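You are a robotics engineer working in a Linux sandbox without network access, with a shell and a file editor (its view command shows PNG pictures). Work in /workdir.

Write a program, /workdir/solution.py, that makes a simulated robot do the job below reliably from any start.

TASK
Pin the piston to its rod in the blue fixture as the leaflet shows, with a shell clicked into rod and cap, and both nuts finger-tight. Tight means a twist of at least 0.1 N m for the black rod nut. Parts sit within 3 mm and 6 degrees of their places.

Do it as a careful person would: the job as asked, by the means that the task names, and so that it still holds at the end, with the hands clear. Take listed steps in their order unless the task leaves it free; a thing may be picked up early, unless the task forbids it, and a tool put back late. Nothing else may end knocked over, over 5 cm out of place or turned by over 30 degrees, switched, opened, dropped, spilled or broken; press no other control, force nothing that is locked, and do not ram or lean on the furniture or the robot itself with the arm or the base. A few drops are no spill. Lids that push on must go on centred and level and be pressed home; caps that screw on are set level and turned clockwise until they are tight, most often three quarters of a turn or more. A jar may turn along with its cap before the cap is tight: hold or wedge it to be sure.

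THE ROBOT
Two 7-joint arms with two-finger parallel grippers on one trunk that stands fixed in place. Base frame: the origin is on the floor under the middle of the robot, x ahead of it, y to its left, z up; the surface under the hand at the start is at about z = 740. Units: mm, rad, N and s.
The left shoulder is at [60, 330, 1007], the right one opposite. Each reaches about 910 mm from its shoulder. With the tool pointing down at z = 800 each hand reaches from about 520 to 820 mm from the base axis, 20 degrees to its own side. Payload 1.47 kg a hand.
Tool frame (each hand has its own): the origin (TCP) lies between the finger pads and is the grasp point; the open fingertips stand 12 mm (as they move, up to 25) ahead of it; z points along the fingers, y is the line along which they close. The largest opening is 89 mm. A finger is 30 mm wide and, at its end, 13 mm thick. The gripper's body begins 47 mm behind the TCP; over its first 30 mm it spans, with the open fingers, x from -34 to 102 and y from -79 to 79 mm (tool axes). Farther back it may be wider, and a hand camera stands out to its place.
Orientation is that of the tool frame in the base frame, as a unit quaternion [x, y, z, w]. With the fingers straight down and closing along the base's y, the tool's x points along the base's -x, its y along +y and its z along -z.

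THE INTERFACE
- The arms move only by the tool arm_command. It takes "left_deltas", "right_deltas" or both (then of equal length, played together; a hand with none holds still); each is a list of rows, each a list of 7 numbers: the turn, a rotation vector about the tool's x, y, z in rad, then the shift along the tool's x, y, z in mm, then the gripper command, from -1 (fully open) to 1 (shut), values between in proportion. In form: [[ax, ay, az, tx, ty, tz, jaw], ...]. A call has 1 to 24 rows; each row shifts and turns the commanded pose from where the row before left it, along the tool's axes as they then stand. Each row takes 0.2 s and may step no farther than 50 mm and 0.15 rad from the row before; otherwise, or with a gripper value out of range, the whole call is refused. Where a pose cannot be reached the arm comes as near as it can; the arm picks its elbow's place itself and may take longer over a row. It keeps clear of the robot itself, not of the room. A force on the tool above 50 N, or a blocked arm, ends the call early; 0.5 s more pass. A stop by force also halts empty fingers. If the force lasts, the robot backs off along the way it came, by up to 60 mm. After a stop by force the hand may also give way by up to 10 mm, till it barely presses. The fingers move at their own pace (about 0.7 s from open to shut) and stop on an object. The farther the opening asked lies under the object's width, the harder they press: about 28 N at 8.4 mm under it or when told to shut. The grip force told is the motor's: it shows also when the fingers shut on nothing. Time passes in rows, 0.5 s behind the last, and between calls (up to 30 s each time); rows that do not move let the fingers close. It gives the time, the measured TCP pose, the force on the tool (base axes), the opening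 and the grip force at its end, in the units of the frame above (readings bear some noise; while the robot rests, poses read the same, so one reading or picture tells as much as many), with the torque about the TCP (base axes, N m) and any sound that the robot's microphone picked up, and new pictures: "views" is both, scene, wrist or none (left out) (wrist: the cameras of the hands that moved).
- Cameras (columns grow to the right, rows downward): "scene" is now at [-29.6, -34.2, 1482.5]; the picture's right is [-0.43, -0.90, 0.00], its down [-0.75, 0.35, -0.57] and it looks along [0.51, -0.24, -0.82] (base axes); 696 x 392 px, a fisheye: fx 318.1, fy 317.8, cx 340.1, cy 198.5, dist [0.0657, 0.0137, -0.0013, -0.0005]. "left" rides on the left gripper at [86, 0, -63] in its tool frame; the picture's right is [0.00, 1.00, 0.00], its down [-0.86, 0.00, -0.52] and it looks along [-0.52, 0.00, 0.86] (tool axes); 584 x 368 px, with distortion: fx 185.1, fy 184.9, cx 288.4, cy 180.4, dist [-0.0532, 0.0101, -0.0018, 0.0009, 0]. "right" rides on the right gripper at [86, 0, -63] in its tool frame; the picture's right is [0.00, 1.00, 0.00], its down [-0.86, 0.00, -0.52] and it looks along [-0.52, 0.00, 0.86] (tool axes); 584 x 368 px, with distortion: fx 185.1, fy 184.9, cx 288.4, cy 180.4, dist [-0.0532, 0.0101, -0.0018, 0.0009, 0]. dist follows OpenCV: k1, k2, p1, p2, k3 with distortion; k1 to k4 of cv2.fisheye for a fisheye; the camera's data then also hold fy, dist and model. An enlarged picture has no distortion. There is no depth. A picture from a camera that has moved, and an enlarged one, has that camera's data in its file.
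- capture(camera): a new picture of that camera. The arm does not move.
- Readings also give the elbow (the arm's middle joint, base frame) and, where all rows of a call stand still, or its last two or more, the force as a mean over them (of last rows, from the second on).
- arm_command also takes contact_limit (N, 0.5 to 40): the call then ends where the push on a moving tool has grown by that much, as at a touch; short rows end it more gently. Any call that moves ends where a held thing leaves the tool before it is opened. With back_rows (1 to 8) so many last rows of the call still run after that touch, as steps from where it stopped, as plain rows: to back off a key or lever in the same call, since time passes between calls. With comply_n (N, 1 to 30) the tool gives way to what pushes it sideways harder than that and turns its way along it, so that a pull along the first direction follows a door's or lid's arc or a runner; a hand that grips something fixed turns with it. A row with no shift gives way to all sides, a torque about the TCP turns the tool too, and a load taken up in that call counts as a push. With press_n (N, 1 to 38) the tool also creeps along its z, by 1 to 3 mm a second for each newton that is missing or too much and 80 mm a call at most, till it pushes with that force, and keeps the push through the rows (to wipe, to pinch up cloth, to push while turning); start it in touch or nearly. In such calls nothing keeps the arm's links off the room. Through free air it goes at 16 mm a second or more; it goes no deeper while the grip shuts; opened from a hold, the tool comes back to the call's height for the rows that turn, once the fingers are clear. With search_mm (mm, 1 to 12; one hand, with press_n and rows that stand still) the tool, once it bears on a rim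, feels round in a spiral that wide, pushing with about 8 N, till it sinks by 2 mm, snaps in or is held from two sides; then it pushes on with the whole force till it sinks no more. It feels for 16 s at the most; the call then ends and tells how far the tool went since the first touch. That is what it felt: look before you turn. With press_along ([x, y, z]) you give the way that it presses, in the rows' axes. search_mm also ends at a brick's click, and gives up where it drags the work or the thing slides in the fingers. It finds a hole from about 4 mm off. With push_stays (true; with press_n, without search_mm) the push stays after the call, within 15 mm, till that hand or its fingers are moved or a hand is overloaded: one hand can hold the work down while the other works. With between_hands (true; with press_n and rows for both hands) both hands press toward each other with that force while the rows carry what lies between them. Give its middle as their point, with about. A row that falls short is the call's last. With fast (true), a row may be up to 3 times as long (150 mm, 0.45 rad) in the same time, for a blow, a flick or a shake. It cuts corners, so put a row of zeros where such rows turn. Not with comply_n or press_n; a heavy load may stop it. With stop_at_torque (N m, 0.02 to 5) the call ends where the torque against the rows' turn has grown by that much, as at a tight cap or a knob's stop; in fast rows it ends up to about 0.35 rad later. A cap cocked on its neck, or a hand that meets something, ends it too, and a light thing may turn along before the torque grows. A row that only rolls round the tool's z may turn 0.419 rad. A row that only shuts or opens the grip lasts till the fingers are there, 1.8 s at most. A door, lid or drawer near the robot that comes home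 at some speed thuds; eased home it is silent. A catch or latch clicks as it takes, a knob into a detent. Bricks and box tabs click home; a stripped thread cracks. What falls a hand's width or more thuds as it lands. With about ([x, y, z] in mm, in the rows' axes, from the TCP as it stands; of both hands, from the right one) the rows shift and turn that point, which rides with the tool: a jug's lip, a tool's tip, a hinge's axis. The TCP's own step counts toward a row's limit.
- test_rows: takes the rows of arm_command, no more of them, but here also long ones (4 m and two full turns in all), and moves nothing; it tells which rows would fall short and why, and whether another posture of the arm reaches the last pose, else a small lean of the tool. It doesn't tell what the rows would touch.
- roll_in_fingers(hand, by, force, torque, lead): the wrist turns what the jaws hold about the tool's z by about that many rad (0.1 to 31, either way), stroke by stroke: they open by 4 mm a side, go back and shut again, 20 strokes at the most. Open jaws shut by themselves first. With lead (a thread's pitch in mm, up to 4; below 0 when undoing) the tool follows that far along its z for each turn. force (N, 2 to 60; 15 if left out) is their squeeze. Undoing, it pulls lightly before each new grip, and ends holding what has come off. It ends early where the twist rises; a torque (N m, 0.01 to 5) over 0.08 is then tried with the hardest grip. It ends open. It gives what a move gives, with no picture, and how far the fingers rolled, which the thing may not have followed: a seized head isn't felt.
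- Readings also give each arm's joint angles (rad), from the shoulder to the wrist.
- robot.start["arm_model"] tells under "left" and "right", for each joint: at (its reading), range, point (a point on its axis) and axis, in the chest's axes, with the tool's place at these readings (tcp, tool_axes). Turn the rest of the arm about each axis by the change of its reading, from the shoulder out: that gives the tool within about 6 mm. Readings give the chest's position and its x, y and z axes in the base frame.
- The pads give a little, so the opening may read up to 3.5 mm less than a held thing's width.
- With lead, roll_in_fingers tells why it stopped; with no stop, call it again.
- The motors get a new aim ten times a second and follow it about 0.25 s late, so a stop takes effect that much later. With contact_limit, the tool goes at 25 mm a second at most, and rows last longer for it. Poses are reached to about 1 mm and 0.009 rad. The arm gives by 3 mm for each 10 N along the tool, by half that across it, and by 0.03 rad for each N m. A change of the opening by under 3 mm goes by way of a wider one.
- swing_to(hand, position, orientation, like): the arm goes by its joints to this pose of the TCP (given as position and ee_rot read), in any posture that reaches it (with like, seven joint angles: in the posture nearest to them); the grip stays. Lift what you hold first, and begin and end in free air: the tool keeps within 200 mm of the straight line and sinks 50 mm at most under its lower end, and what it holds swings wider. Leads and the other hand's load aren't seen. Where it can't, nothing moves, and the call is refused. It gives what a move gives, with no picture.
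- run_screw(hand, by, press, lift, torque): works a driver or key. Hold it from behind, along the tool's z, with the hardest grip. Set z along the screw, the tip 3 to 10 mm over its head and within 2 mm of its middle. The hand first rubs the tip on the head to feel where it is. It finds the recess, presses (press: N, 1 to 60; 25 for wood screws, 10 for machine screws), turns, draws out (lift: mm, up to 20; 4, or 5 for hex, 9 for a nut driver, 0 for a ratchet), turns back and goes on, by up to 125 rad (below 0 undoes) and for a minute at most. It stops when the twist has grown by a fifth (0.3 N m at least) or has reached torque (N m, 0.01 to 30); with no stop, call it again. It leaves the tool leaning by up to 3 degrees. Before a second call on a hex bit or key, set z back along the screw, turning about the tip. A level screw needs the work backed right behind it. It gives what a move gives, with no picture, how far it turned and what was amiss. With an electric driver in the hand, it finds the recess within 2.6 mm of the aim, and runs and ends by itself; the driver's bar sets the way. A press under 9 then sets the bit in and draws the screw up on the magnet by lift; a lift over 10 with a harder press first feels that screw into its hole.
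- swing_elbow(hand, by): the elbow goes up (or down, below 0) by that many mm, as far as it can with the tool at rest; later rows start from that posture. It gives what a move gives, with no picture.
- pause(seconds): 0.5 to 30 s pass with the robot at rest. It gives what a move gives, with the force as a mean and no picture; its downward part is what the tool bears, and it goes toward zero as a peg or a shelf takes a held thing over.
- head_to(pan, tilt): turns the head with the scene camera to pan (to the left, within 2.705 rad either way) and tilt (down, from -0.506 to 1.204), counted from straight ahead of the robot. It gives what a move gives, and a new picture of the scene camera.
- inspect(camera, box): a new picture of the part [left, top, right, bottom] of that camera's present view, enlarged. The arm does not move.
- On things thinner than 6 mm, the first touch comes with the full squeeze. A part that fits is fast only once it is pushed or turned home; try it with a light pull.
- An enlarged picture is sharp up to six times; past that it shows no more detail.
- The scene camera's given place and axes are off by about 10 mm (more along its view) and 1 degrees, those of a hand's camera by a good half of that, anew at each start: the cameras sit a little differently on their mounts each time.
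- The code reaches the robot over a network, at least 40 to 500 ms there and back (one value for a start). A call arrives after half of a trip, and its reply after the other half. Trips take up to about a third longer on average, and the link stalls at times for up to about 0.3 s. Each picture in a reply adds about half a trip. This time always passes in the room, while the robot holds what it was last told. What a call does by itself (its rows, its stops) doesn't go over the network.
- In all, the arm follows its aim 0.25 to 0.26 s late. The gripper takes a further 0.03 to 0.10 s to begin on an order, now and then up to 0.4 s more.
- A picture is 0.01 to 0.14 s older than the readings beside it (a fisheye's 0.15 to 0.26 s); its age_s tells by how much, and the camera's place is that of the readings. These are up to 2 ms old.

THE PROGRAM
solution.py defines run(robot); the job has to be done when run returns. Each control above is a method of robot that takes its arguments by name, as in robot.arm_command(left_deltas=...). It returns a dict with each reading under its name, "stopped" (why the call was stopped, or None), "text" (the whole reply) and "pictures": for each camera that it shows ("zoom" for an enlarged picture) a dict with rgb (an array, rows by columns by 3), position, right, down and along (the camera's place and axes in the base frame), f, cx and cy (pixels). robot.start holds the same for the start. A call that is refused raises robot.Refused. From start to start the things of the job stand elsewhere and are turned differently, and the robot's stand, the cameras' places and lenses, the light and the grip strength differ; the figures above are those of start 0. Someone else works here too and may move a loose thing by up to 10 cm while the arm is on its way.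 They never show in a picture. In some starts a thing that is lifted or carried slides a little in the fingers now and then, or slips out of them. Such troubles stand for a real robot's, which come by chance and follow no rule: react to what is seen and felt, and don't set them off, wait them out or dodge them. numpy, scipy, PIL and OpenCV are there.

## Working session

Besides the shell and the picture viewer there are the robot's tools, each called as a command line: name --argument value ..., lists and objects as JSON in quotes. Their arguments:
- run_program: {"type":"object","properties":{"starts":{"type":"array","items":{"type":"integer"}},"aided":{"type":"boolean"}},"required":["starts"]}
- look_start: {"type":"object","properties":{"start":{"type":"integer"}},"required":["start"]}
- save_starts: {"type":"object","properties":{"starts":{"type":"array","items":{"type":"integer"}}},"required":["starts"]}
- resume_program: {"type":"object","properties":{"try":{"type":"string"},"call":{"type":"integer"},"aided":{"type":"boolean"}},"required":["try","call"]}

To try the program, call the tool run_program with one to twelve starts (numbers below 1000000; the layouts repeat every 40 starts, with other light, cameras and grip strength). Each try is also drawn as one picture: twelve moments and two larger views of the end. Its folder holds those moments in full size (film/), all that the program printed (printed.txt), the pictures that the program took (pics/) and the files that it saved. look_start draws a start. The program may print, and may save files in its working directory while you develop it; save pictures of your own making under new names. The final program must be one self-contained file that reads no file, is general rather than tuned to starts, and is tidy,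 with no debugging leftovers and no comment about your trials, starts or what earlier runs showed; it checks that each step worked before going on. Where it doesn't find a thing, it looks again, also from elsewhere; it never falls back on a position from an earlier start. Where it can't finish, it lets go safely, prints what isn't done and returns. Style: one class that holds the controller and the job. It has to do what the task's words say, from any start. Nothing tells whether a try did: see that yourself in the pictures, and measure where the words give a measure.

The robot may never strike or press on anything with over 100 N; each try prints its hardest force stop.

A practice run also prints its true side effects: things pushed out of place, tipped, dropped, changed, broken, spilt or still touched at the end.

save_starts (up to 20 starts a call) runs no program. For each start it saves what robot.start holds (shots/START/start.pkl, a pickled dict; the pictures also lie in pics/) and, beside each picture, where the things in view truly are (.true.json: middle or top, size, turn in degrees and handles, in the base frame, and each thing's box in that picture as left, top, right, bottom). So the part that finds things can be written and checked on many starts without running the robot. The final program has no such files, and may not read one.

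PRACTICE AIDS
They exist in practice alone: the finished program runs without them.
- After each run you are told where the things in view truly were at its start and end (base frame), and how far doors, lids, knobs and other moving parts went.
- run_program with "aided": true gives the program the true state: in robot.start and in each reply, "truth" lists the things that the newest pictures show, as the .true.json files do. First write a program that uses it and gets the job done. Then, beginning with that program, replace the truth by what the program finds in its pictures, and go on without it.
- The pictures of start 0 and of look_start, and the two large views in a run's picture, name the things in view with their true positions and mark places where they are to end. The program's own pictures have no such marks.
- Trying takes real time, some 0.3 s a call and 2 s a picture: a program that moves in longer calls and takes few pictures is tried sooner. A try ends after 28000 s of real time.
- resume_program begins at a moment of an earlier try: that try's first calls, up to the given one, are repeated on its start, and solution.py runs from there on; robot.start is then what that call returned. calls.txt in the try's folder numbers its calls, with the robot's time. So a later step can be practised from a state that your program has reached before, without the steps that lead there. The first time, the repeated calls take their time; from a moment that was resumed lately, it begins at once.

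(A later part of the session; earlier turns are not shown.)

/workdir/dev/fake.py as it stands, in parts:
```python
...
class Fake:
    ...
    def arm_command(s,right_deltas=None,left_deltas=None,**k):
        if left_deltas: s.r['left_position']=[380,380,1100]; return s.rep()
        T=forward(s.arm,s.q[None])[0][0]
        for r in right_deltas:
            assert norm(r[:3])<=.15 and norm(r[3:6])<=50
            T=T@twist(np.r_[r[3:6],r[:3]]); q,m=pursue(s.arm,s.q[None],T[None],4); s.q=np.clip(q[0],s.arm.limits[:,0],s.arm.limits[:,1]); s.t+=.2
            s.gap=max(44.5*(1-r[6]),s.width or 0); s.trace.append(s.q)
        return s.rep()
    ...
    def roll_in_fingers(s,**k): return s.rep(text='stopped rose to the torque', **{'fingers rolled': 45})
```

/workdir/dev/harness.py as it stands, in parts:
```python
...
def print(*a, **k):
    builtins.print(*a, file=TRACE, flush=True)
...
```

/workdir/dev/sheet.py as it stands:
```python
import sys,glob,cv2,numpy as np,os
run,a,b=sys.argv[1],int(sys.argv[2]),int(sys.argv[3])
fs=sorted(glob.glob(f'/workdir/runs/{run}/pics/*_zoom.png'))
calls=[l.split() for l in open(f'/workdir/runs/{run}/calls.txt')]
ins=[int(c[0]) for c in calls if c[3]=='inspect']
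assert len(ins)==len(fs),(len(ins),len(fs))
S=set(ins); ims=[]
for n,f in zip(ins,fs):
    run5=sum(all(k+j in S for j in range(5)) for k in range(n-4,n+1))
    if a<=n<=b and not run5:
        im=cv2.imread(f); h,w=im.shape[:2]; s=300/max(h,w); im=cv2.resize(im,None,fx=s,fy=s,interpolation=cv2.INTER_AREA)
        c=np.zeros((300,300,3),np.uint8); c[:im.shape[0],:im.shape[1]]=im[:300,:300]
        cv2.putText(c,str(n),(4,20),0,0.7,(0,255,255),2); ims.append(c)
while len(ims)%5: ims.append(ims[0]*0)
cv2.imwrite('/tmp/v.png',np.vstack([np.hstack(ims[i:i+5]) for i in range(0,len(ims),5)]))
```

run_program --starts '[156,157,158,159,160,161,162,163,164,165,166,167]' --aided false

```text
start 156: the program ran to its end; ended at 1165 s after 663 calls; force stops 0; side effects: none; picture: runs/043_start156/film.png
truly, at the start (base frame, mm): piston middle [514.0, -272.0, 765.0], turned 37.0 degrees; connecting rod middle [692.0, -105.0, 750.0], turned -112.0 degrees; piston pin middle [560.0, -372.0, 767.0], turned -90.0 degrees; rod cap middle [524.0, -51.0, 754.0], turned 79.0 degrees; bearing shell middle [495.0, -174.0, 750.0], turned -81.0 degrees; bearing shell middle [547.0, -135.0, 750.0], turned -104.0 degrees; black rod nut middle [615.0, -320.0, 745.0], turned 151.0 degrees; black rod nut middle [703.0, -362.0, 745.0], turned 153.0 degrees; air line plug middle [450.0, 28.0, 746.0], turned 90.0 degrees; air line plug middle [490.0, 28.0, 746.0], turned 90.0 degrees
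truly, at the end (base frame, mm): piston middle [700.0, -271.0, 769.0], turned 89.0 degrees; connecting rod middle [700.0, -271.0, 847.0], turned -91.0 degrees; piston pin middle [701.0, -271.0, 771.0], turned 89.0 degrees; rod cap middle [700.0, -270.0, 908.0], turned -91.0 degrees; bearing shell middle [700.0, -271.0, 883.0], turned -91.0 degrees; bearing shell middle [700.0, -270.0, 904.0], turned 89.0 degrees; black rod nut middle [700.0, -303.0, 926.0], turned 68.0 degrees; black rod nut middle [701.0, -239.0, 926.0], turned 126.0 degrees; piston and rod leaflet middle [928.0, -246.0, 953.0], turned -92.0 degrees; valve bridge middle [565.0, 530.0, 748.0], turned -86.0 degrees; air line plug middle [570.0, 28.0, 746.0], turned 90.0 degrees; air line plug middle [610.0, 28.0, 746.0], turned 90.0 degrees; air line plug middle [530.0, 28.0, 746.0], turned 90.0 degrees; valve bridge middle [565.0, 580.0, 748.0], turned -94.0 degrees; air line plug middle [490.0, 28.0, 746.0], turned 90.0 degrees
The job is done.

start 157: the program ran to its end; ended at 2497 s after 1009 calls; force stops 0; side effects: none; picture: runs/043_start157/film.png
truly, at the start (base frame, mm): piston middle [485.0, -283.0, 765.0], turned -103.0 degrees; connecting rod middle [645.0, -157.0, 750.0], turned -96.0 degrees; piston pin middle [510.0, -372.0, 767.0], turned -90.0 degrees; rod cap middle [497.0, -161.0, 754.0], turned 58.0 degrees; bearing shell middle [515.0, -44.0, 750.0], turned -85.0 degrees; bearing shell middle [410.0, -152.0, 750.0], turned -86.0 degrees; black rod nut middle [709.0, -80.0, 745.0], turned -3.0 degrees; black rod nut middle [692.0, -406.0, 745.0], turned -81.0 degrees; air line plug middle [400.0, 28.0, 746.0], turned 90.0 degrees; air line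 plug middle [440.0, 28.0, 746.0], turned 90.0 degrees; air line plug middle [480.0, 28.0, 746.0], turned 90.0 degrees; air line plug middle [520.0, 28.0, 746.0], turned 90.0 degrees; air line plug middle [560.0, 28.0, 746.0], turned 90.0 degrees
truly, at the end (base frame, mm): piston middle [650.0, -271.0, 769.0], turned -91.0 degrees; connecting rod middle [650.0, -271.0, 847.0], turned -91.0 degrees; piston pin middle [651.0, -271.0, 771.0], turned 89.0 degrees; rod cap middle [650.0, -271.0, 908.0], turned -91.0 degrees; bearing shell middle [650.0, -271.0, 904.0], turned 89.0 degrees; bearing shell middle [650.0, -271.0, 883.0], turned -91.0 degrees; black rod nut middle [651.0, -239.0, 926.0], turned 109.0 degrees; black rod nut middle [650.0, -303.0, 926.0], turned 63.0 degrees; piston and rod leaflet middle [877.0, -256.0, 953.0], turned -90.0 degrees; valve bridge middle [515.0, 530.0, 748.0], turned -86.0 degrees; valve bridge middle [515.0, 580.0, 748.0], turned -94.0 degrees; air line plug middle [520.0, 28.0, 746.0], turned 90.0 degrees; air line plug middle [480.0, 28.0, 746.0], turned 90.0 degrees; air line plug middle [560.0, 28.0, 746.0], turned 90.0 degrees; air line plug middle [440.0, 28.0, 746.0], turned 90.0 degrees
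Trouble: the piston has slipped.
Trouble: the rod has slipped.
Trouble: the pin has slipped.
Trouble: the nut has slipped.
Trouble: the left nut is not tight.
Trouble: the left nut is not tight.
Trouble: the left nut is not tight.
The job is done.

start 158: the program ran to its end; ended at 1386 s after 685 calls; force stops 0; side effects: none; picture: runs/043_start158/film.png
truly, at the start (base frame, mm): piston middle [461.0, -433.0, 765.0], turned 84.0 degrees; connecting rod middle [662.0, -99.0, 750.0], turned -109.0 degrees; piston pin middle [560.0, -371.0, 767.0], turned -90.0 degrees; rod cap middle [452.0, -16.0, 754.0], turned -176.0 degrees; bearing shell middle [453.0, -111.0, 750.0], turned -96.0 degrees; bearing shell middle [530.0, -303.0, 750.0], turned -115.0 degrees; black rod nut middle [480.0, -328.0, 745.0], turned 166.0 degrees; black rod nut middle [468.0, -266.0, 745.0], turned 161.0 degrees; air line plug middle [450.0, 28.0, 746.0], turned 90.0 degrees; air line plug middle [490.0, 28.0, 746.0], turned 90.0 degrees; air line plug middle [530.0, 28.0, 746.0], turned 90.0 degrees; air line plug middle [570.0, 28.0, 746.0], turned 90.0 degrees; air line plug middle [610.0, 28.0, 746.0], turned 90.0 degrees
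truly, at the end (base frame, mm): piston middle [700.0, -272.0, 769.0], turned 89.0 degrees; connecting rod middle [700.0, -271.0, 847.0], turned -91.0 degrees; piston pin middle [701.0, -271.0, 771.0], turned 89.0 degrees; rod cap middle [700.0, -271.0, 908.0], turned 89.0 degrees; bearing shell middle [700.0, -271.0, 883.0], turned -91.0 degrees; bearing shell middle [700.0, -271.0, 904.0], turned 90.0 degrees; black rod nut middle [701.0, -239.0, 926.0], turned -172.0 degrees; black rod nut middle [700.0, -303.0, 926.0], turned 127.0 degrees; piston and rod leaflet middle [929.0, -266.0, 953.0], turned -88.0 degrees; valve bridge middle [565.0, 530.0, 748.0], turned -86.0 degrees; air line plug middle [570.0, 28.0, 746.0], turned 90.0 degrees; air line plug middle [530.0, 28.0, 746.0], turned 90.0 degrees; air line plug middle [610.0, 28.0, 746.0], turned 90.0 degrees; air line plug middle [490.0, 28.0, 746.0], turned 90.0 degrees; valve bridge middle [565.0, 580.0, 748.0], turned -94.0 degrees
Trouble: the shell is not where it should be.
Trouble: the cap is not where it should be.
The job is done.

start 159: the program ran to its end; ended at 1240 s after 612 calls; force stops 0; side effects: none; picture: runs/043_start159/film.png
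truly, at the start (base frame, mm): piston middle [468.0, -268.0, 765.0], turned -21.0 degrees; connecting rod middle [557.0, -134.0, 750.0], turned -79.0 degrees; piston pin middle [460.0, -421.0, 767.0], turned -90.0 degrees; rod cap middle [342.0, -321.0, 754.0], turned 115.0 degrees; bearing shell middle [397.0, -95.0, 750.0], turned -73.0 degrees; bearing shell middle [369.0, -170.0, 750.0], turned -83.0 degrees; black rod nut middle [581.0, -464.0, 745.0], turned 54.0 degrees; black rod nut middle [399.0, -360.0, 745.0], turned 65.0 degrees; air line plug middle [470.0, -22.0, 746.0], turned 90.0 degrees; air line plug middle [430.0, -22.0, 746.0], turned 90.0 degrees; air line plug middle [510.0, -22.0, 746.0], turned 90.0 degrees; air line plug middle [390.0, -22.0, 746.0], turned 90.0 degrees; air line plug middle [350.0, -22.0, 746.0], turned 90.0 degrees; air line chart middle [827.0, 147.0, 953.0], turned -90.0 degrees
truly, at the end (base frame, mm): piston middle [600.0, -322.0, 769.0], turned 90.0 degrees; connecting rod middle [600.0, -322.0, 847.0], turned -91.0 degrees; piston pin middle [601.0, -322.0, 771.0], turned 90.0 degrees; rod cap middle [600.0, -322.0, 908.0], turned 89.0 degrees; bearing shell middle [600.0, -322.0, 883.0], turned -91.0 degrees; bearing shell middle [600.0, -322.0, 904.0], turned -91.0 degrees; black rod nut middle [600.0, -354.0, 926.0], turned 84.0 degrees; black rod nut middle [601.0, -290.0, 926.0], turned 143.0 degrees; valve bridge middle [465.0, 480.0, 748.0], turned -86.0 degrees; valve bridge middle [465.0, 530.0, 748.0], turned -94.0 degrees; piston and rod leaflet middle [835.0, -313.0, 953.0], turned -90.0 degrees; black valve spring middle [435.0, 612.0, 761.0], turned 60.0 degrees; rocker shaft middle [615.0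, 460.0, 753.0], turned -90.0 degrees; air line plug middle [470.0, -22.0, 746.0], turned 90.0 degrees; air line plug middle [430.0, -22.0, 746.0], turned 90.0 degrees; air line plug middle [510.0, -22.0, 746.0], turned 90.0 degrees
Trouble: the cap has slipped.
Trouble: the nut has slipped.
Trouble: the nut is not where it was set.
The job is done.

start 160: the program ran to its end; ended at 1326 s after 774 calls; force stops 0; side effects: none; picture: runs/043_start160/film.png
truly, at the start (base frame, mm): piston middle [338.0, -302.0, 765.0], turned -79.0 degrees; connecting rod middle [494.0, -71.0, 750.0], turned -96.0 degrees; piston pin middle [410.0, -371.0, 767.0], turned -90.0 degrees; rod cap middle [378.0, -176.0, 754.0], turned 71.0 degrees; bearing shell middle [361.0, -74.0, 750.0], turned -72.0 degrees; bearing shell middle [316.0, -109.0, 750.0], turned -90.0 degrees; black rod nut middle [293.0, -183.0, 745.0], turned -175.0 degrees; black rod nut middle [488.0, -158.0, 745.0], turned -92.0 degrees; air line plug middle [300.0, 28.0, 746.0], turned 90.0 degrees; air line plug middle [340.0, 28.0, 746.0], turned 90.0 degrees; air line plug middle [380.0, 28.0, 746.0], turned 90.0 degrees; air line plug middle [420.0, 28.0, 746.0], turned 90.0 degrees; air line plug middle [460.0, 28.0, 746.0], turned 90.0 degrees
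truly, at the end (base frame, mm): piston middle [550.0, -271.0, 769.0], turned 89.0 degrees; connecting rod middle [550.0, -271.0, 847.0], turned -91.0 degrees; piston pin middle [550.0, -271.0, 771.0], turned 89.0 degrees; rod cap middle [550.0, -271.0, 908.0], turned 89.0 degrees; bearing shell middle [550.0, -271.0, 904.0], turned -91.0 degrees; bearing shell middle [550.0, -271.0, 883.0], turned -91.0 degrees; black rod nut middle [551.0, -239.0, 926.0], turned 10.0 degrees; black rod nut middle [550.0, -303.0, 926.0], turned -109.0 degrees; valve bridge middle [415.0, 530.0, 748.0], turned -86.0 degrees; piston and rod leaflet middle [777.0, -256.0, 953.0], turned -90.0 degrees; valve bridge middle [415.0, 580.0, 748.0], turned -94.0 degrees; rocker shaft middle [565.0, 510.0, 753.0], turned -90.0 degrees; air line plug middle [420.0, 28.0, 746.0], turned 90.0 degrees; air line plug middle [380.0, 28.0, 746.0], turned 90.0 degrees; air line plug middle [460.0, 28.0, 746.0], turned 90.0 degrees; black valve spring middle [385.0, 662.0, 761.0], turned 60.0 degrees
Trouble: the pin has slipped.
Trouble: the shell has slipped.
Trouble: the cap has slipped.
The job is done.

start 161: the program ran to its end; ended at 1619 s after 947 calls; force stops 0; side effects: none; picture: runs/043_start161/film.png
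truly, at the start (base frame, mm): piston middle [395.0, -254.0, 765.0], turned 171.0 degrees; connecting rod middle [484.0, -70.0, 750.0], turned -76.0 degrees; piston pin middle [410.0, -372.0, 767.0], turned -90.0 degrees; rod cap middle [616.0, -192.0, 754.0], turned 164.0 degrees; bearing shell middle [346.0, -76.0, 750.0], turned -122.0 degrees; bearing shell middle [333.0, -150.0, 750.0], turned -102.0 degrees; black rod nut middle [486.0, -186.0, 745.0], turned 41.0 degrees; black rod nut middle [333.0, -430.0, 745.0], turned -74.0 degrees; air line plug middle [300.0, 28.0, 746.0], turned 90.0 degrees; air line plug middle [340.0, 28.0, 746.0], turned 90.0 degrees; air line plug middle [380.0, 28.0, 746.0], turned 90.0 degrees; air line plug middle [420.0, 28.0, 746.0], turned 90.0 degrees; air line plug middle [460.0, 28.0, 746.0], turned 90.0 degrees
truly, at the end (base frame, mm): piston middle [550.0, -271.0, 769.0], turned -90.0 degrees; connecting rod middle [550.0, -270.0, 847.0], turned -91.0 degrees; piston pin middle [551.0, -270.0, 772.0], turned 90.0 degrees; rod cap middle [550.0, -270.0, 908.0], turned 89.0 degrees; bearing shell middle [550.0, -270.0, 904.0], turned 89.0 degrees; bearing shell middle [550.0, -270.0, 883.0], turned -91.0 degrees; black rod nut middle [551.0, -238.0, 926.0], turned -112.0 degrees; black rod nut middle [550.0, -302.0, 926.0], turned -113.0 degrees; valve bridge middle [415.0, 530.0, 748.0], turned -86.0 degrees; piston and rod leaflet middle [777.0, -256.0, 953.0], turned -90.0 degrees; valve bridge middle [415.0, 580.0, 748.0], turned -94.0 degrees; rocker shaft middle [565.0, 510.0, 753.0], turned -90.0 degrees; air line plug middle [420.0, 28.0, 746.0], turned 90.0 degrees; air line plug middle [380.0, 28.0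, 746.0], turned 90.0 degrees; air line plug middle [460.0, 28.0, 746.0], turned 90.0 degrees; black valve spring middle [385.0, 662.0, 761.0], turned 60.0 degrees
Trouble: the arm does not reach its aim.
Trouble: the arm does not reach its aim.
Trouble: the arm does not reach its aim.
Trouble: the cap has slipped.
Trouble: the arm does not reach its aim.
Trouble: the arm does not reach its aim.
Trouble: the nut has slipped.
The job is done.

start 162: the program ran to its end; ended at 1226 s after 512 calls; force stops 0; side effects: none; picture: runs/043_start162/film.png
truly, at the start (base frame, mm): piston middle [503.0, -314.0, 765.0], turned 179.0 degrees; connecting rod middle [594.0, -173.0, 750.0], turned -100.0 degrees; piston pin middle [460.0, -421.0, 767.0], turned -90.0 degrees; rod cap middle [424.0, -170.0, 754.0], turned 101.0 degrees; bearing shell middle [372.0, -105.0, 750.0], turned -91.0 degrees; bearing shell middle [392.0, -321.0, 750.0], turned -92.0 degrees; black rod nut middle [446.0, -80.0, 745.0], turned -129.0 degrees; black rod nut middle [355.0, -480.0, 745.0], turned 67.0 degrees; air line plug middle [390.0, -22.0, 746.0], turned 90.0 degrees; air line plug middle [350.0, -22.0, 746.0], turned 90.0 degrees; air line plug middle [430.0, -22.0, 746.0], turned 90.0 degrees; air line plug middle [470.0, -22.0, 746.0], turned 90.0 degrees; air line plug middle [510.0, -22.0, 746.0], turned 90.0 degrees
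truly, at the end (base frame, mm): piston middle [600.0, -322.0, 769.0], turned -90.0 degrees; connecting rod middle [600.0, -322.0, 847.0], turned -91.0 degrees; piston pin middle [601.0, -322.0, 771.0], turned 89.0 degrees; rod cap middle [600.0, -323.0, 908.0], turned 89.0 degrees; bearing shell middle [600.0, -323.0, 904.0], turned -91.0 degrees; bearing shell middle [600.0, -322.0, 883.0], turned -91.0 degrees; black rod nut middle [601.0, -290.0, 926.0], turned -171.0 degrees; black rod nut middle [600.0, -354.0, 926.0], turned -51.0 degrees; valve bridge middle [465.0, 480.0, 748.0], turned -86.0 degrees; valve bridge middle [465.0, 530.0, 748.0], turned -94.0 degrees; piston and rod leaflet middle [833.0, -307.0, 953.0], turned -92.0 degrees; black valve spring middle [435.0, 612.0, 761.0], turned 60.0 degrees; rocker shaft middle [615.0, 460.0, 753.0], turned -90.0 degrees; air line plug middle [470.0, -22.0, 746.0], turned 90.0 degrees; air line plug middle [510.0, -22.0, 746.0], turned 90.0 degrees; air line plug middle [430.0, -22.0, 746.0], turned 90.0 degrees
The job is done.

start 163: the program ran to its end; ended at 1087 s after 532 calls; force stops 0; side effects: none; picture: runs/043_start163/film.png
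truly, at the start (base frame, mm): piston middle [457.0, -323.0, 765.0], turned 52.0 degrees; connecting rod middle [572.0, -133.0, 750.0], turned -118.0 degrees; piston pin middle [460.0, -422.0, 767.0], turned -90.0 degrees; rod cap middle [441.0, -211.0, 754.0], turned -98.0 degrees; bearing shell middle [380.0, -156.0, 750.0], turned -108.0 degrees; bearing shell middle [381.0, -273.0, 750.0], turned -95.0 degrees; black rod nut middle [330.0, -258.0, 745.0], turned -8.0 degrees; black rod nut middle [371.0, -393.0, 745.0], turned 122.0 degrees; air line plug middle [390.0, -22.0, 746.0], turned 90.0 degrees; air line plug middle [430.0, -22.0, 746.0], turned 90.0 degrees; air line plug middle [350.0, -22.0, 746.0], turned 90.0 degrees; air line plug middle [470.0, -22.0, 746.0], turned 90.0 degrees; air line plug middle [510.0, -22.0, 746.0], turned 90.0 degrees
truly, at the end (base frame, mm): piston middle [600.0, -321.0, 769.0], turned 89.0 degrees; connecting rod middle [600.0, -321.0, 847.0], turned -91.0 degrees; piston pin middle [601.0, -321.0, 772.0], turned 89.0 degrees; rod cap middle [601.0, -321.0, 908.0], turned 89.0 degrees; bearing shell middle [601.0, -321.0, 904.0], turned 89.0 degrees; bearing shell middle [600.0, -321.0, 883.0], turned -91.0 degrees; black rod nut middle [600.0, -353.0, 926.0], turned -52.0 degrees; black rod nut middle [601.0, -289.0, 926.0], turned 125.0 degrees; valve bridge middle [465.0, 480.0, 748.0], turned -86.0 degrees; valve bridge middle [465.0, 530.0, 748.0], turned -94.0 degrees; piston and rod leaflet middle [828.0, -312.0, 953.0], turned -90.0 degrees; black valve spring middle [435.0, 612.0, 761.0], turned 60.0 degrees; air line plug middle [470.0, -22.0, 746.0], turned 90.0 degrees; air line plug middle [430.0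, -22.0, 746.0], turned 90.0 degrees; rocker shaft middle [615.0, 460.0, 753.0], turned -90.0 degrees; air line plug middle [510.0, -22.0, 746.0], turned 90.0 degrees
The job is done.

start 164: the program ran to its end; ended at 1334 s after 772 calls; force stops 0; side effects: none; picture: runs/043_start164/film.png
truly, at the start (base frame, mm): piston middle [299.0, -342.0, 765.0], turned -149.0 degrees; connecting rod middle [541.0, -144.0, 750.0], turned -87.0 degrees; piston pin middle [410.0, -372.0, 767.0], turned -90.0 degrees; rod cap middle [472.0, -47.0, 754.0], turned -169.0 degrees; bearing shell middle [362.0, -166.0, 750.0], turned -100.0 degrees; bearing shell middle [342.0, -102.0, 750.0], turned -73.0 degrees; black rod nut middle [418.0, -246.0, 745.0], turned -45.0 degrees; black rod nut middle [348.0, -230.0, 745.0], turned 108.0 degrees; air line plug middle [380.0, 28.0, 746.0], turned 90.0 degrees; air line plug middle [420.0, 28.0, 746.0], turned 90.0 degrees; air line plug middle [340.0, 28.0, 746.0], turned 90.0 degrees; air line plug middle [460.0, 28.0, 746.0], turned 90.0 degrees; air line plug middle [300.0, 28.0, 746.0], turned 90.0 degrees
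truly, at the end (base frame, mm): piston middle [550.0, -271.0, 769.0], turned -90.0 degrees; connecting rod middle [550.0, -272.0, 847.0], turned -91.0 degrees; piston pin middle [550.0, -271.0, 771.0], turned 90.0 degrees; rod cap middle [550.0, -272.0, 908.0], turned 89.0 degrees; bearing shell middle [550.0, -272.0, 883.0], turned -91.0 degrees; bearing shell middle [550.0, -272.0, 904.0], turned -91.0 degrees; black rod nut middle [549.0, -304.0, 926.0], turned -111.0 degrees; black rod nut middle [551.0, -240.0, 926.0], turned -54.0 degrees; valve bridge middle [415.0, 530.0, 748.0], turned -86.0 degrees; piston and rod leaflet middle [774.0, -251.0, 953.0], turned -90.0 degrees; valve bridge middle [415.0, 580.0, 748.0], turned -94.0 degrees; rocker shaft middle [565.0, 510.0, 753.0], turned -90.0 degrees; air line plug middle [420.0, 28.0, 746.0], turned 90.0 degrees; air line plug middle [380.0, 28.0, 746.0], turned 90.0 degrees; air line plug middle [460.0, 28.0, 746.0], turned 90.0 degrees; black valve spring middle [385.0, 662.0, 761.0], turned 60.0 degrees
Trouble: the rod has slipped.
Trouble: the rod has slipped.
Trouble: the shell has slipped.
Trouble: the shell has slipped.
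The job is done.

start 165: the program ran to its end; ended at 1438 s after 701 calls; force stops 0; side effects: none; picture: runs/043_start165/film.png
truly, at the start (base frame, mm): piston middle [413.0, -285.0, 765.0], turned -169.0 degrees; connecting rod middle [543.0, -102.0, 750.0], turned -97.0 degrees; piston pin middle [410.0, -372.0, 767.0], turned -90.0 degrees; rod cap middle [397.0, -157.0, 754.0], turned -115.0 degrees; bearing shell middle [293.0, -82.0, 750.0], turned -95.0 degrees; bearing shell middle [335.0, -217.0, 750.0], turned -73.0 degrees; black rod nut middle [564.0, -393.0, 745.0], turned 30.0 degrees; black rod nut middle [413.0, -41.0, 745.0], turned -41.0 degrees; air line plug middle [380.0, 28.0, 746.0], turned 90.0 degrees; air line plug middle [420.0, 28.0, 746.0], turned 90.0 degrees; air line plug middle [340.0, 28.0, 746.0], turned 90.0 degrees; air line plug middle [460.0, 28.0, 746.0], turned 90.0 degrees; air line plug middle [300.0, 28.0, 746.0], turned 90.0 degrees
truly, at the end (base frame, mm): piston middle [550.0, -272.0, 769.0], turned -90.0 degrees; connecting rod middle [550.0, -271.0, 847.0], turned -91.0 degrees; piston pin middle [551.0, -272.0, 771.0], turned 89.0 degrees; rod cap middle [550.0, -271.0, 908.0], turned 89.0 degrees; bearing shell middle [550.0, -271.0, 904.0], turned 89.0 degrees; bearing shell middle [550.0, -271.0, 883.0], turned 89.0 degrees; black rod nut middle [549.0, -303.0, 926.0], turned -110.0 degrees; black rod nut middle [551.0, -239.0, 926.0], turned -111.0 degrees; valve bridge middle [415.0, 530.0, 748.0], turned -86.0 degrees; piston and rod leaflet middle [783.0, -244.0, 953.0], turned -89.0 degrees; valve bridge middle [415.0, 580.0, 748.0], turned -94.0 degrees; rocker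 shaft middle [565.0, 510.0, 753.0], turned -90.0 degrees; air line plug middle [420.0, 28.0, 746.0], turned 90.0 degrees; air line plug middle [380.0, 28.0, 746.0], turned 90.0 degrees; air line plug middle [460.0, 28.0, 746.0], turned 90.0 degrees; air line plug middle [340.0, 28.0, 746.0], turned 90.0 degrees
Trouble: the piston is not where it should be.
The job is done.

start 166: the program ran to its end; ended at 1473 s after 839 calls; force stops 0; side effects: none; picture: runs/043_start166/film.png
truly, at the start (base frame, mm): piston middle [554.0, -239.0, 765.0], turned 45.0 degrees; connecting rod middle [677.0, -98.0, 750.0], turned -72.0 degrees; piston pin middle [510.0, -372.0, 767.0], turned -90.0 degrees; rod cap middle [495.0, -64.0, 754.0], turned -117.0 degrees; bearing shell middle [497.0, -146.0, 750.0], turned -115.0 degrees; bearing shell middle [415.0, -302.0, 750.0], turned -58.0 degrees; black rod nut middle [440.0, -362.0, 745.0], turned 125.0 degrees; black rod nut middle [427.0, -434.0, 745.0], turned 50.0 degrees; air line plug middle [400.0, 28.0, 746.0], turned 90.0 degrees; air line plug middle [440.0, 28.0, 746.0], turned 90.0 degrees; air line plug middle [480.0, 28.0, 746.0], turned 90.0 degrees; air line plug middle [520.0, 28.0, 746.0], turned 90.0 degrees; air line plug middle [560.0, 28.0, 746.0], turned 90.0 degrees
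truly, at the end (base frame, mm): piston middle [650.0, -272.0, 769.0], turned 90.0 degrees; connecting rod middle [650.0, -273.0, 847.0], turned -91.0 degrees; piston pin middle [650.0, -272.0, 772.0], turned 90.0 degrees; rod cap middle [650.0, -272.0, 908.0], turned -90.0 degrees; bearing shell middle [650.0, -272.0, 904.0], turned -91.0 degrees; bearing shell middle [650.0, -273.0, 883.0], turned -91.0 degrees; black rod nut middle [649.0, -305.0, 926.0], turned 127.0 degrees; black rod nut middle [650.0, -241.0, 926.0], turned 9.0 degrees; piston and rod leaflet middle [885.0, -260.0, 953.0], turned -89.0 degrees; valve bridge middle [515.0, 530.0, 748.0], turned -86.0 degrees; valve bridge middle [515.0, 580.0, 748.0], turned -94.0 degrees; air line plug middle [520.0, 28.0, 746.0], turned 90.0 degrees; air line plug middle [480.0, 28.0, 746.0], turned 90.0 degrees; air line plug middle [560.0, 28.0, 746.0], turned 90.0 degrees; air line plug middle [440.0, 28.0, 746.0], turned 90.0 degrees
Trouble: the piston is not where it should be.
Trouble: the rod has slipped.
Trouble: the pin has slipped.
Trouble: the pin has slipped.
Trouble: the shell has slipped.
The job is done.

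start 167: the program ran to its end; ended at 1161 s after 653 calls; force stops 0; side effects: none; picture: runs/043_start167/film.png
truly, at the start (base frame, mm): piston middle [412.0, -385.0, 765.0], turned 167.0 degrees; connecting rod middle [624.0, -89.0, 750.0], turned -69.0 degrees; piston pin middle [510.0, -371.0, 767.0], turned -90.0 degrees; rod cap middle [514.0, -240.0, 754.0], turned 127.0 degrees; bearing shell middle [433.0, -32.0, 750.0], turned -92.0 degrees; bearing shell middle [429.0, -207.0, 750.0], turned -114.0 degrees; black rod nut middle [447.0, -129.0, 745.0], turned 94.0 degrees; black rod nut middle [565.0, -343.0, 745.0], turned -159.0 degrees; air line plug middle [400.0, 28.0, 746.0], turned 90.0 degrees; air line plug middle [440.0, 28.0, 746.0], turned 90.0 degrees; air line plug middle [480.0, 28.0, 746.0], turned 90.0 degrees
truly, at the end (base frame, mm): piston middle [650.0, -272.0, 769.0], turned -91.0 degrees; connecting rod middle [650.0, -273.0, 847.0], turned -91.0 degrees; piston pin middle [651.0, -272.0, 772.0], turned 89.0 degrees; rod cap middle [651.0, -273.0, 908.0], turned 89.0 degrees; bearing shell middle [650.0, -273.0, 883.0], turned -91.0 degrees; bearing shell middle [651.0, -273.0, 904.0], turned -91.0 degrees; black rod nut middle [651.0, -241.0, 926.0], turned 67.0 degrees; black rod nut middle [650.0, -305.0, 926.0], turned -170.0 degrees; piston and rod leaflet middle [877.0, -256.0, 953.0], turned -90.0 degrees; valve bridge middle [515.0, 530.0, 748.0], turned -86.0 degrees; valve bridge middle [515.0, 580.0, 748.0], turned -94.0 degrees; air line plug middle [520.0, 28.0, 746.0], turned 90.0 degrees; air line plug middle [480.0, 28.0, 746.0], turned 90.0 degrees; air line plug middle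 [560.0, 28.0, 746.0], turned 90.0 degrees; air line plug middle [440.0, 28.0, 746.0], turned 90.0 degrees
The job is done.
```

```bash
cd /workdir && awk '$1>=760{printf "%s:%d:%s ", $1,$2,substr($4,1,3)}' runs/043_start157/calls.txt | sed 's/:arm/a/g; s/:ins/I/g; s/:swi/S/g'; echo; python3 dev/sheet.py 043_start157 780 1010 && cp /tmp/v.png /tmp/v157.png; grep roll runs/043_start159/calls.txt
```

```text
760:989S 761:990S 762:991a 763:991I 764:991I 765:992I 766:992I 767:992I 768:1006a 769:1006I 770:1031a 771:1033S 772:1034S 773:1035S 774:1036S 775:1037S 776:1038S 777:1040S 778:1040a 779:1040I 780:1042a 781:1043a 782:1043a 783:1046a 784:1046a 785:1047a 786:1049a 787:1049I 788:1051a 789:1052S 790:1053S 791:1054S 792:1055S 793:1056S 794:1057S 795:1058S 796:1059S 797:1060S 798:1061S 799:1062S 800:1063S 801:1064a 802:1064I 803:1067a 804:1070a 805:1071a 806:1072a 807:1074S 808:1076S 809:1077S 810:1078S 811:1080a 812:1080I 813:1080I 814:1080I 815:1080I 816:1080I 817:1099a 818:1100S 819:1102S 820:1103S 821:1104S 822:1105S 823:1106S 824:1106I 825:1108a 826:1108a 827:1109a 828:1111a 829:1112a 830:1113a 831:1115a 832:1115I 833:1119a 834:1119I 835:1120I 836:1121a 837:1122a 838:1123a 839:1126a 840:1127a 841:1129a 842:1130a 843:1132a 844:1132I 845:1133a 846:1134a 847:1135a 848:1137a 849:1197:rol 850:1201a 851:1262:rol 852:1266a 853:1288:rol 854:1289a 855:1293a 856:1293I 857:1295S 858:1296S 859:1297S 860:1299a 861:1299I 862:1299I 863:1299I 864:1299I 865:1299I 866:1304a 867:1306a 868:1307S 869:1309S 870:1310S 871:1312S 872:1313S 873:1314a 874:1314I 875:1315a 876:1316a 877:1317a 878:1319a 879:1320a 880:1321a 881:1322a 882:1322I 883:1326a 884:1327S 885:1328S 886:1329S 887:1331S 888:1332S 889:1333S 890:1334S 891:1334I 892:1335I 893:1337a 894:1337a 895:1338a 896:1342a 897:1343a 898:1344a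 899:1345a 900:1347a 901:1347I 902:1349a 903:1351a 904:1351a 905:1354a 906:1413:rol 907:1417a 908:1477:rol 909:1481a 910:1546:rol 911:1548a 912:1559:rol 913:1560a 914:1561a 915:1562I 916:1563a 917:1565a 918:1565I 919:1567a 920:1568a 921:1569a 922:1571a 923:1606:rol 924:1610a 925:1661:rol 926:1665a 927:1707:rol 928:1711a 929:1746:rol 930:1750a 931:1785:rol 932:1789a 933:1861:rol 934:1862a 935:1865a 936:1865I 937:1867a 938:1870a 939:1875a 940:1877a 941:1878a 942:1879a 943:1881a 944:1881I 945:1883a 946:1884a 947:1885a 948:1887a 949:1938:rol 950:1940a 951:1983:rol 952:1986a 953:2029:rol 954:2032a 955:2082:rol 956:2085a 957:2150:rol 958:2152a 959:2178:rol 960:2179a 961:2181a 962:2181I 963:2184a 964:2185a 965:2191a 966:2192a 967:2194a 968:2195a 969:2198a 970:2198I 971:2199a 972:2200a 973:2201a 974:2204a 975:2230:rol 976:2234a 977:2261:rol 978:2265a 979:2292:rol 980:2296a 981:2329:rol 982:2333a 983:2360:rol 984:2363a 985:2391:rol 986:2392a 987:2396a 988:2396I 989:2398a 990:2400a 991:2406a 992:2407a 993:2408a 994:2410a 995:2412a 996:2412I 997:2414a 998:2415a 999:2416a 1000:2418a 1001:2453:rol 1002:2457a 1003:2488:rol 1004:2490a 1005:2491a 1006:2491I 1007:2493S 1008:2495S 1009:2496S 
544 891.8 s roll_in_fingers
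546 955.3 s roll_in_fingers
548 974.5 s roll_in_fingers
593 1090.8 s roll_in_fingers
595 1154.2 s roll_in_fingers
597 1173.7 s roll_in_fingers
608 1230.8 s roll_in_fingers
```

View /tmp/v157.png

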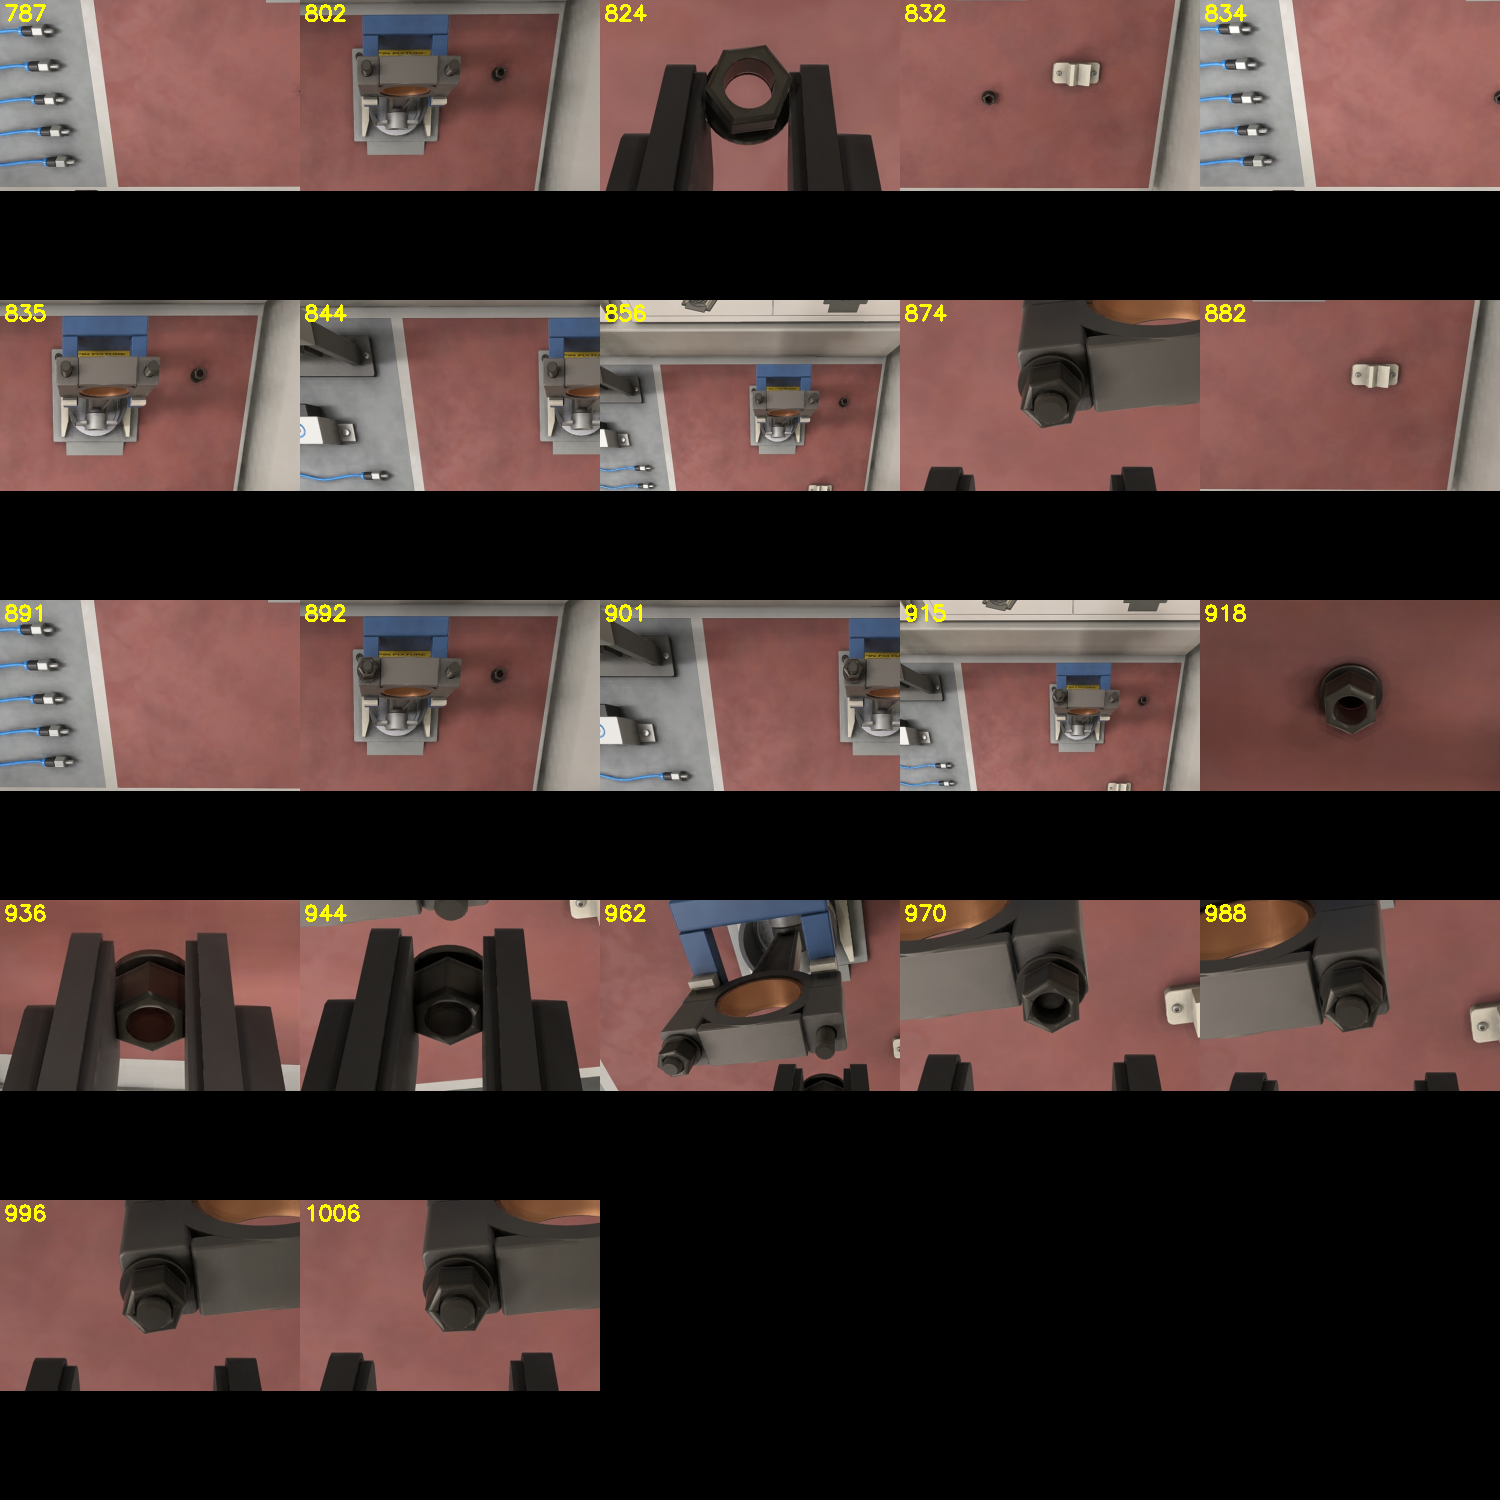

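```bash
cd /workdir && ls runs/043_start157/pics | sort -n | tail -4; sed -i "s#fs=sorted(glob.glob(f'/workdir/runs/{run}/pics/\*_zoom.png'))#fs=sorted(glob.glob(f'/workdir/runs/{run}/pics/*_zoom.png'),key=lambda f:int(os.path.basename(f).split('_')[0]))#" dev/sheet.py && python3 dev/sheet.py 043_start157 820 1010 && cp /tmp/v.png /tmp/v157.png; cat runs/043_start157/pics/$(ls runs/043_start157/pics | sort -n | grep json | tail -1)
```

```text
1062_zoom.json
1062_zoom.png
1072_zoom.json
1072_zoom.png
{"position": [736.0, -230.4, 1052.7], "right": [0.1193, -0.9929, 0.0], "down": [-0.8516, -0.1023, 0.5142], "along": [-0.5104, -0.0614, -0.8577], "f": 1294.6, "cx": 333.8, "cy": 125.2, "age_s": 0.02}
```

View /tmp/v157.png

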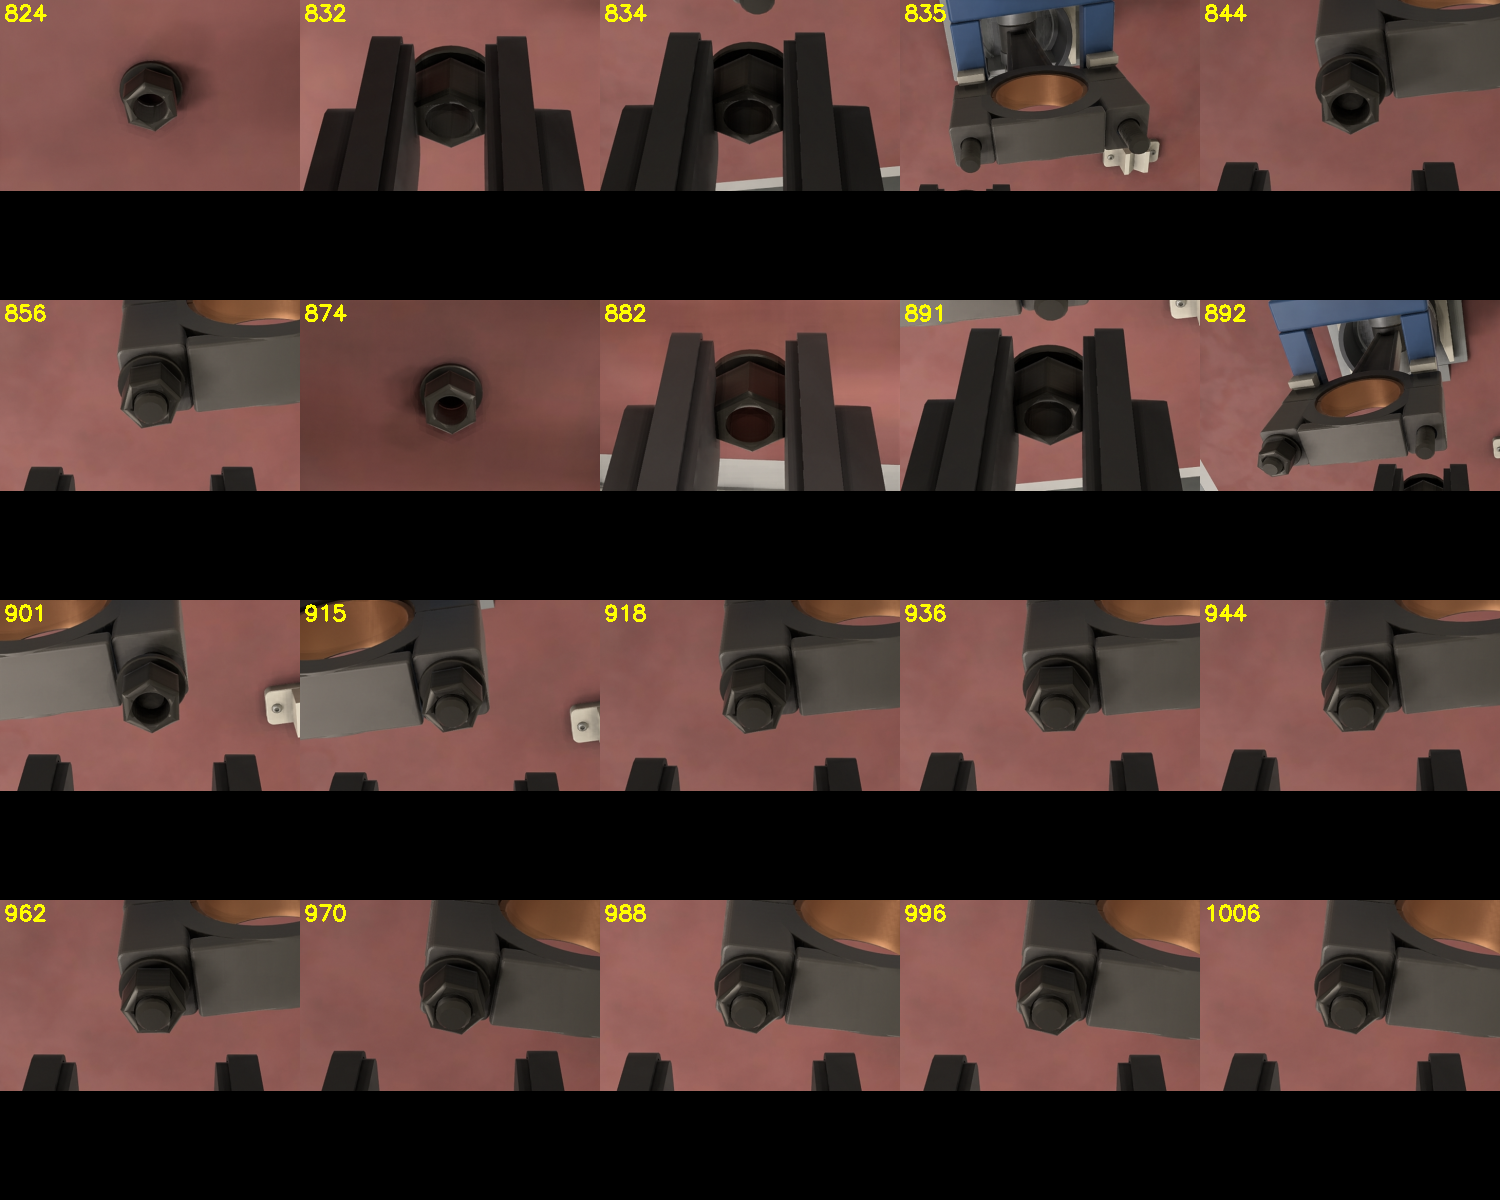

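```bash
cd /workdir && cat > dev/t_roll.py <<'E'
import numpy as np
from scipy.spatial.transform import Rotation
def show(tag, r):
    print(tag, round(r['time'], 1), 'pos', r['right_position'], 'F', r['right_force'], 'T', r['right_torque'], 'gap', r['right_finger_gap'], 'grip', r['right_gripper_force'], 'j7', r['right_joint angles'][6], r.get('stopped'), '|', [l for l in r['text'].splitlines() if not l.startswith(('left', 'right', 'time', 'chest', 'head'))])
def run(robot):
    r = robot.start; show('start', r); home = np.array(r['right_position'])
    def back(r):
        d = (home - r['right_position']) @ Rotation.from_quat(r['right_ee_rot']).as_matrix()
        return robot.arm_command(right_deltas=[[0, 0, 0, *d.tolist(), 1 - 2 * 24 / 89]])
    for torque in (0.2, 0.2, 0.15, 0.12, 0.2):
        r = robot.roll_in_fingers(hand='right', by=5.03, lead=1.25, torque=torque); show(f'roll {torque}', r)
        r = back(r)
    r = robot.arm_command(right_deltas=[[0, 0, 0, 0, 0, 0, 1]]); show('shut', r)
    for k in range(14):
        r = robot.arm_command(right_deltas=[[0, 0, 0.05, 0, 0, 0, 1]] + [[0, 0, 0, 0, 0, 0, 1]] * 2)
        print(k, r['right_torque'], r['right_finger_gap'], r['right_gripper_force'], r['right_joint angles'][6])
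        if abs(r['right_torque'][2]) > 0.35: break
E
cp dev/t_roll.py solution.py; sed -n 921,925p runs/043_start157/calls.txt
```

```text
921 1569.0 s arm_command
922 1571.2 s arm_command
923 1606.9 s roll_in_fingers
924 1610.3 s arm_command
925 1661.2 s roll_in_fingers
```

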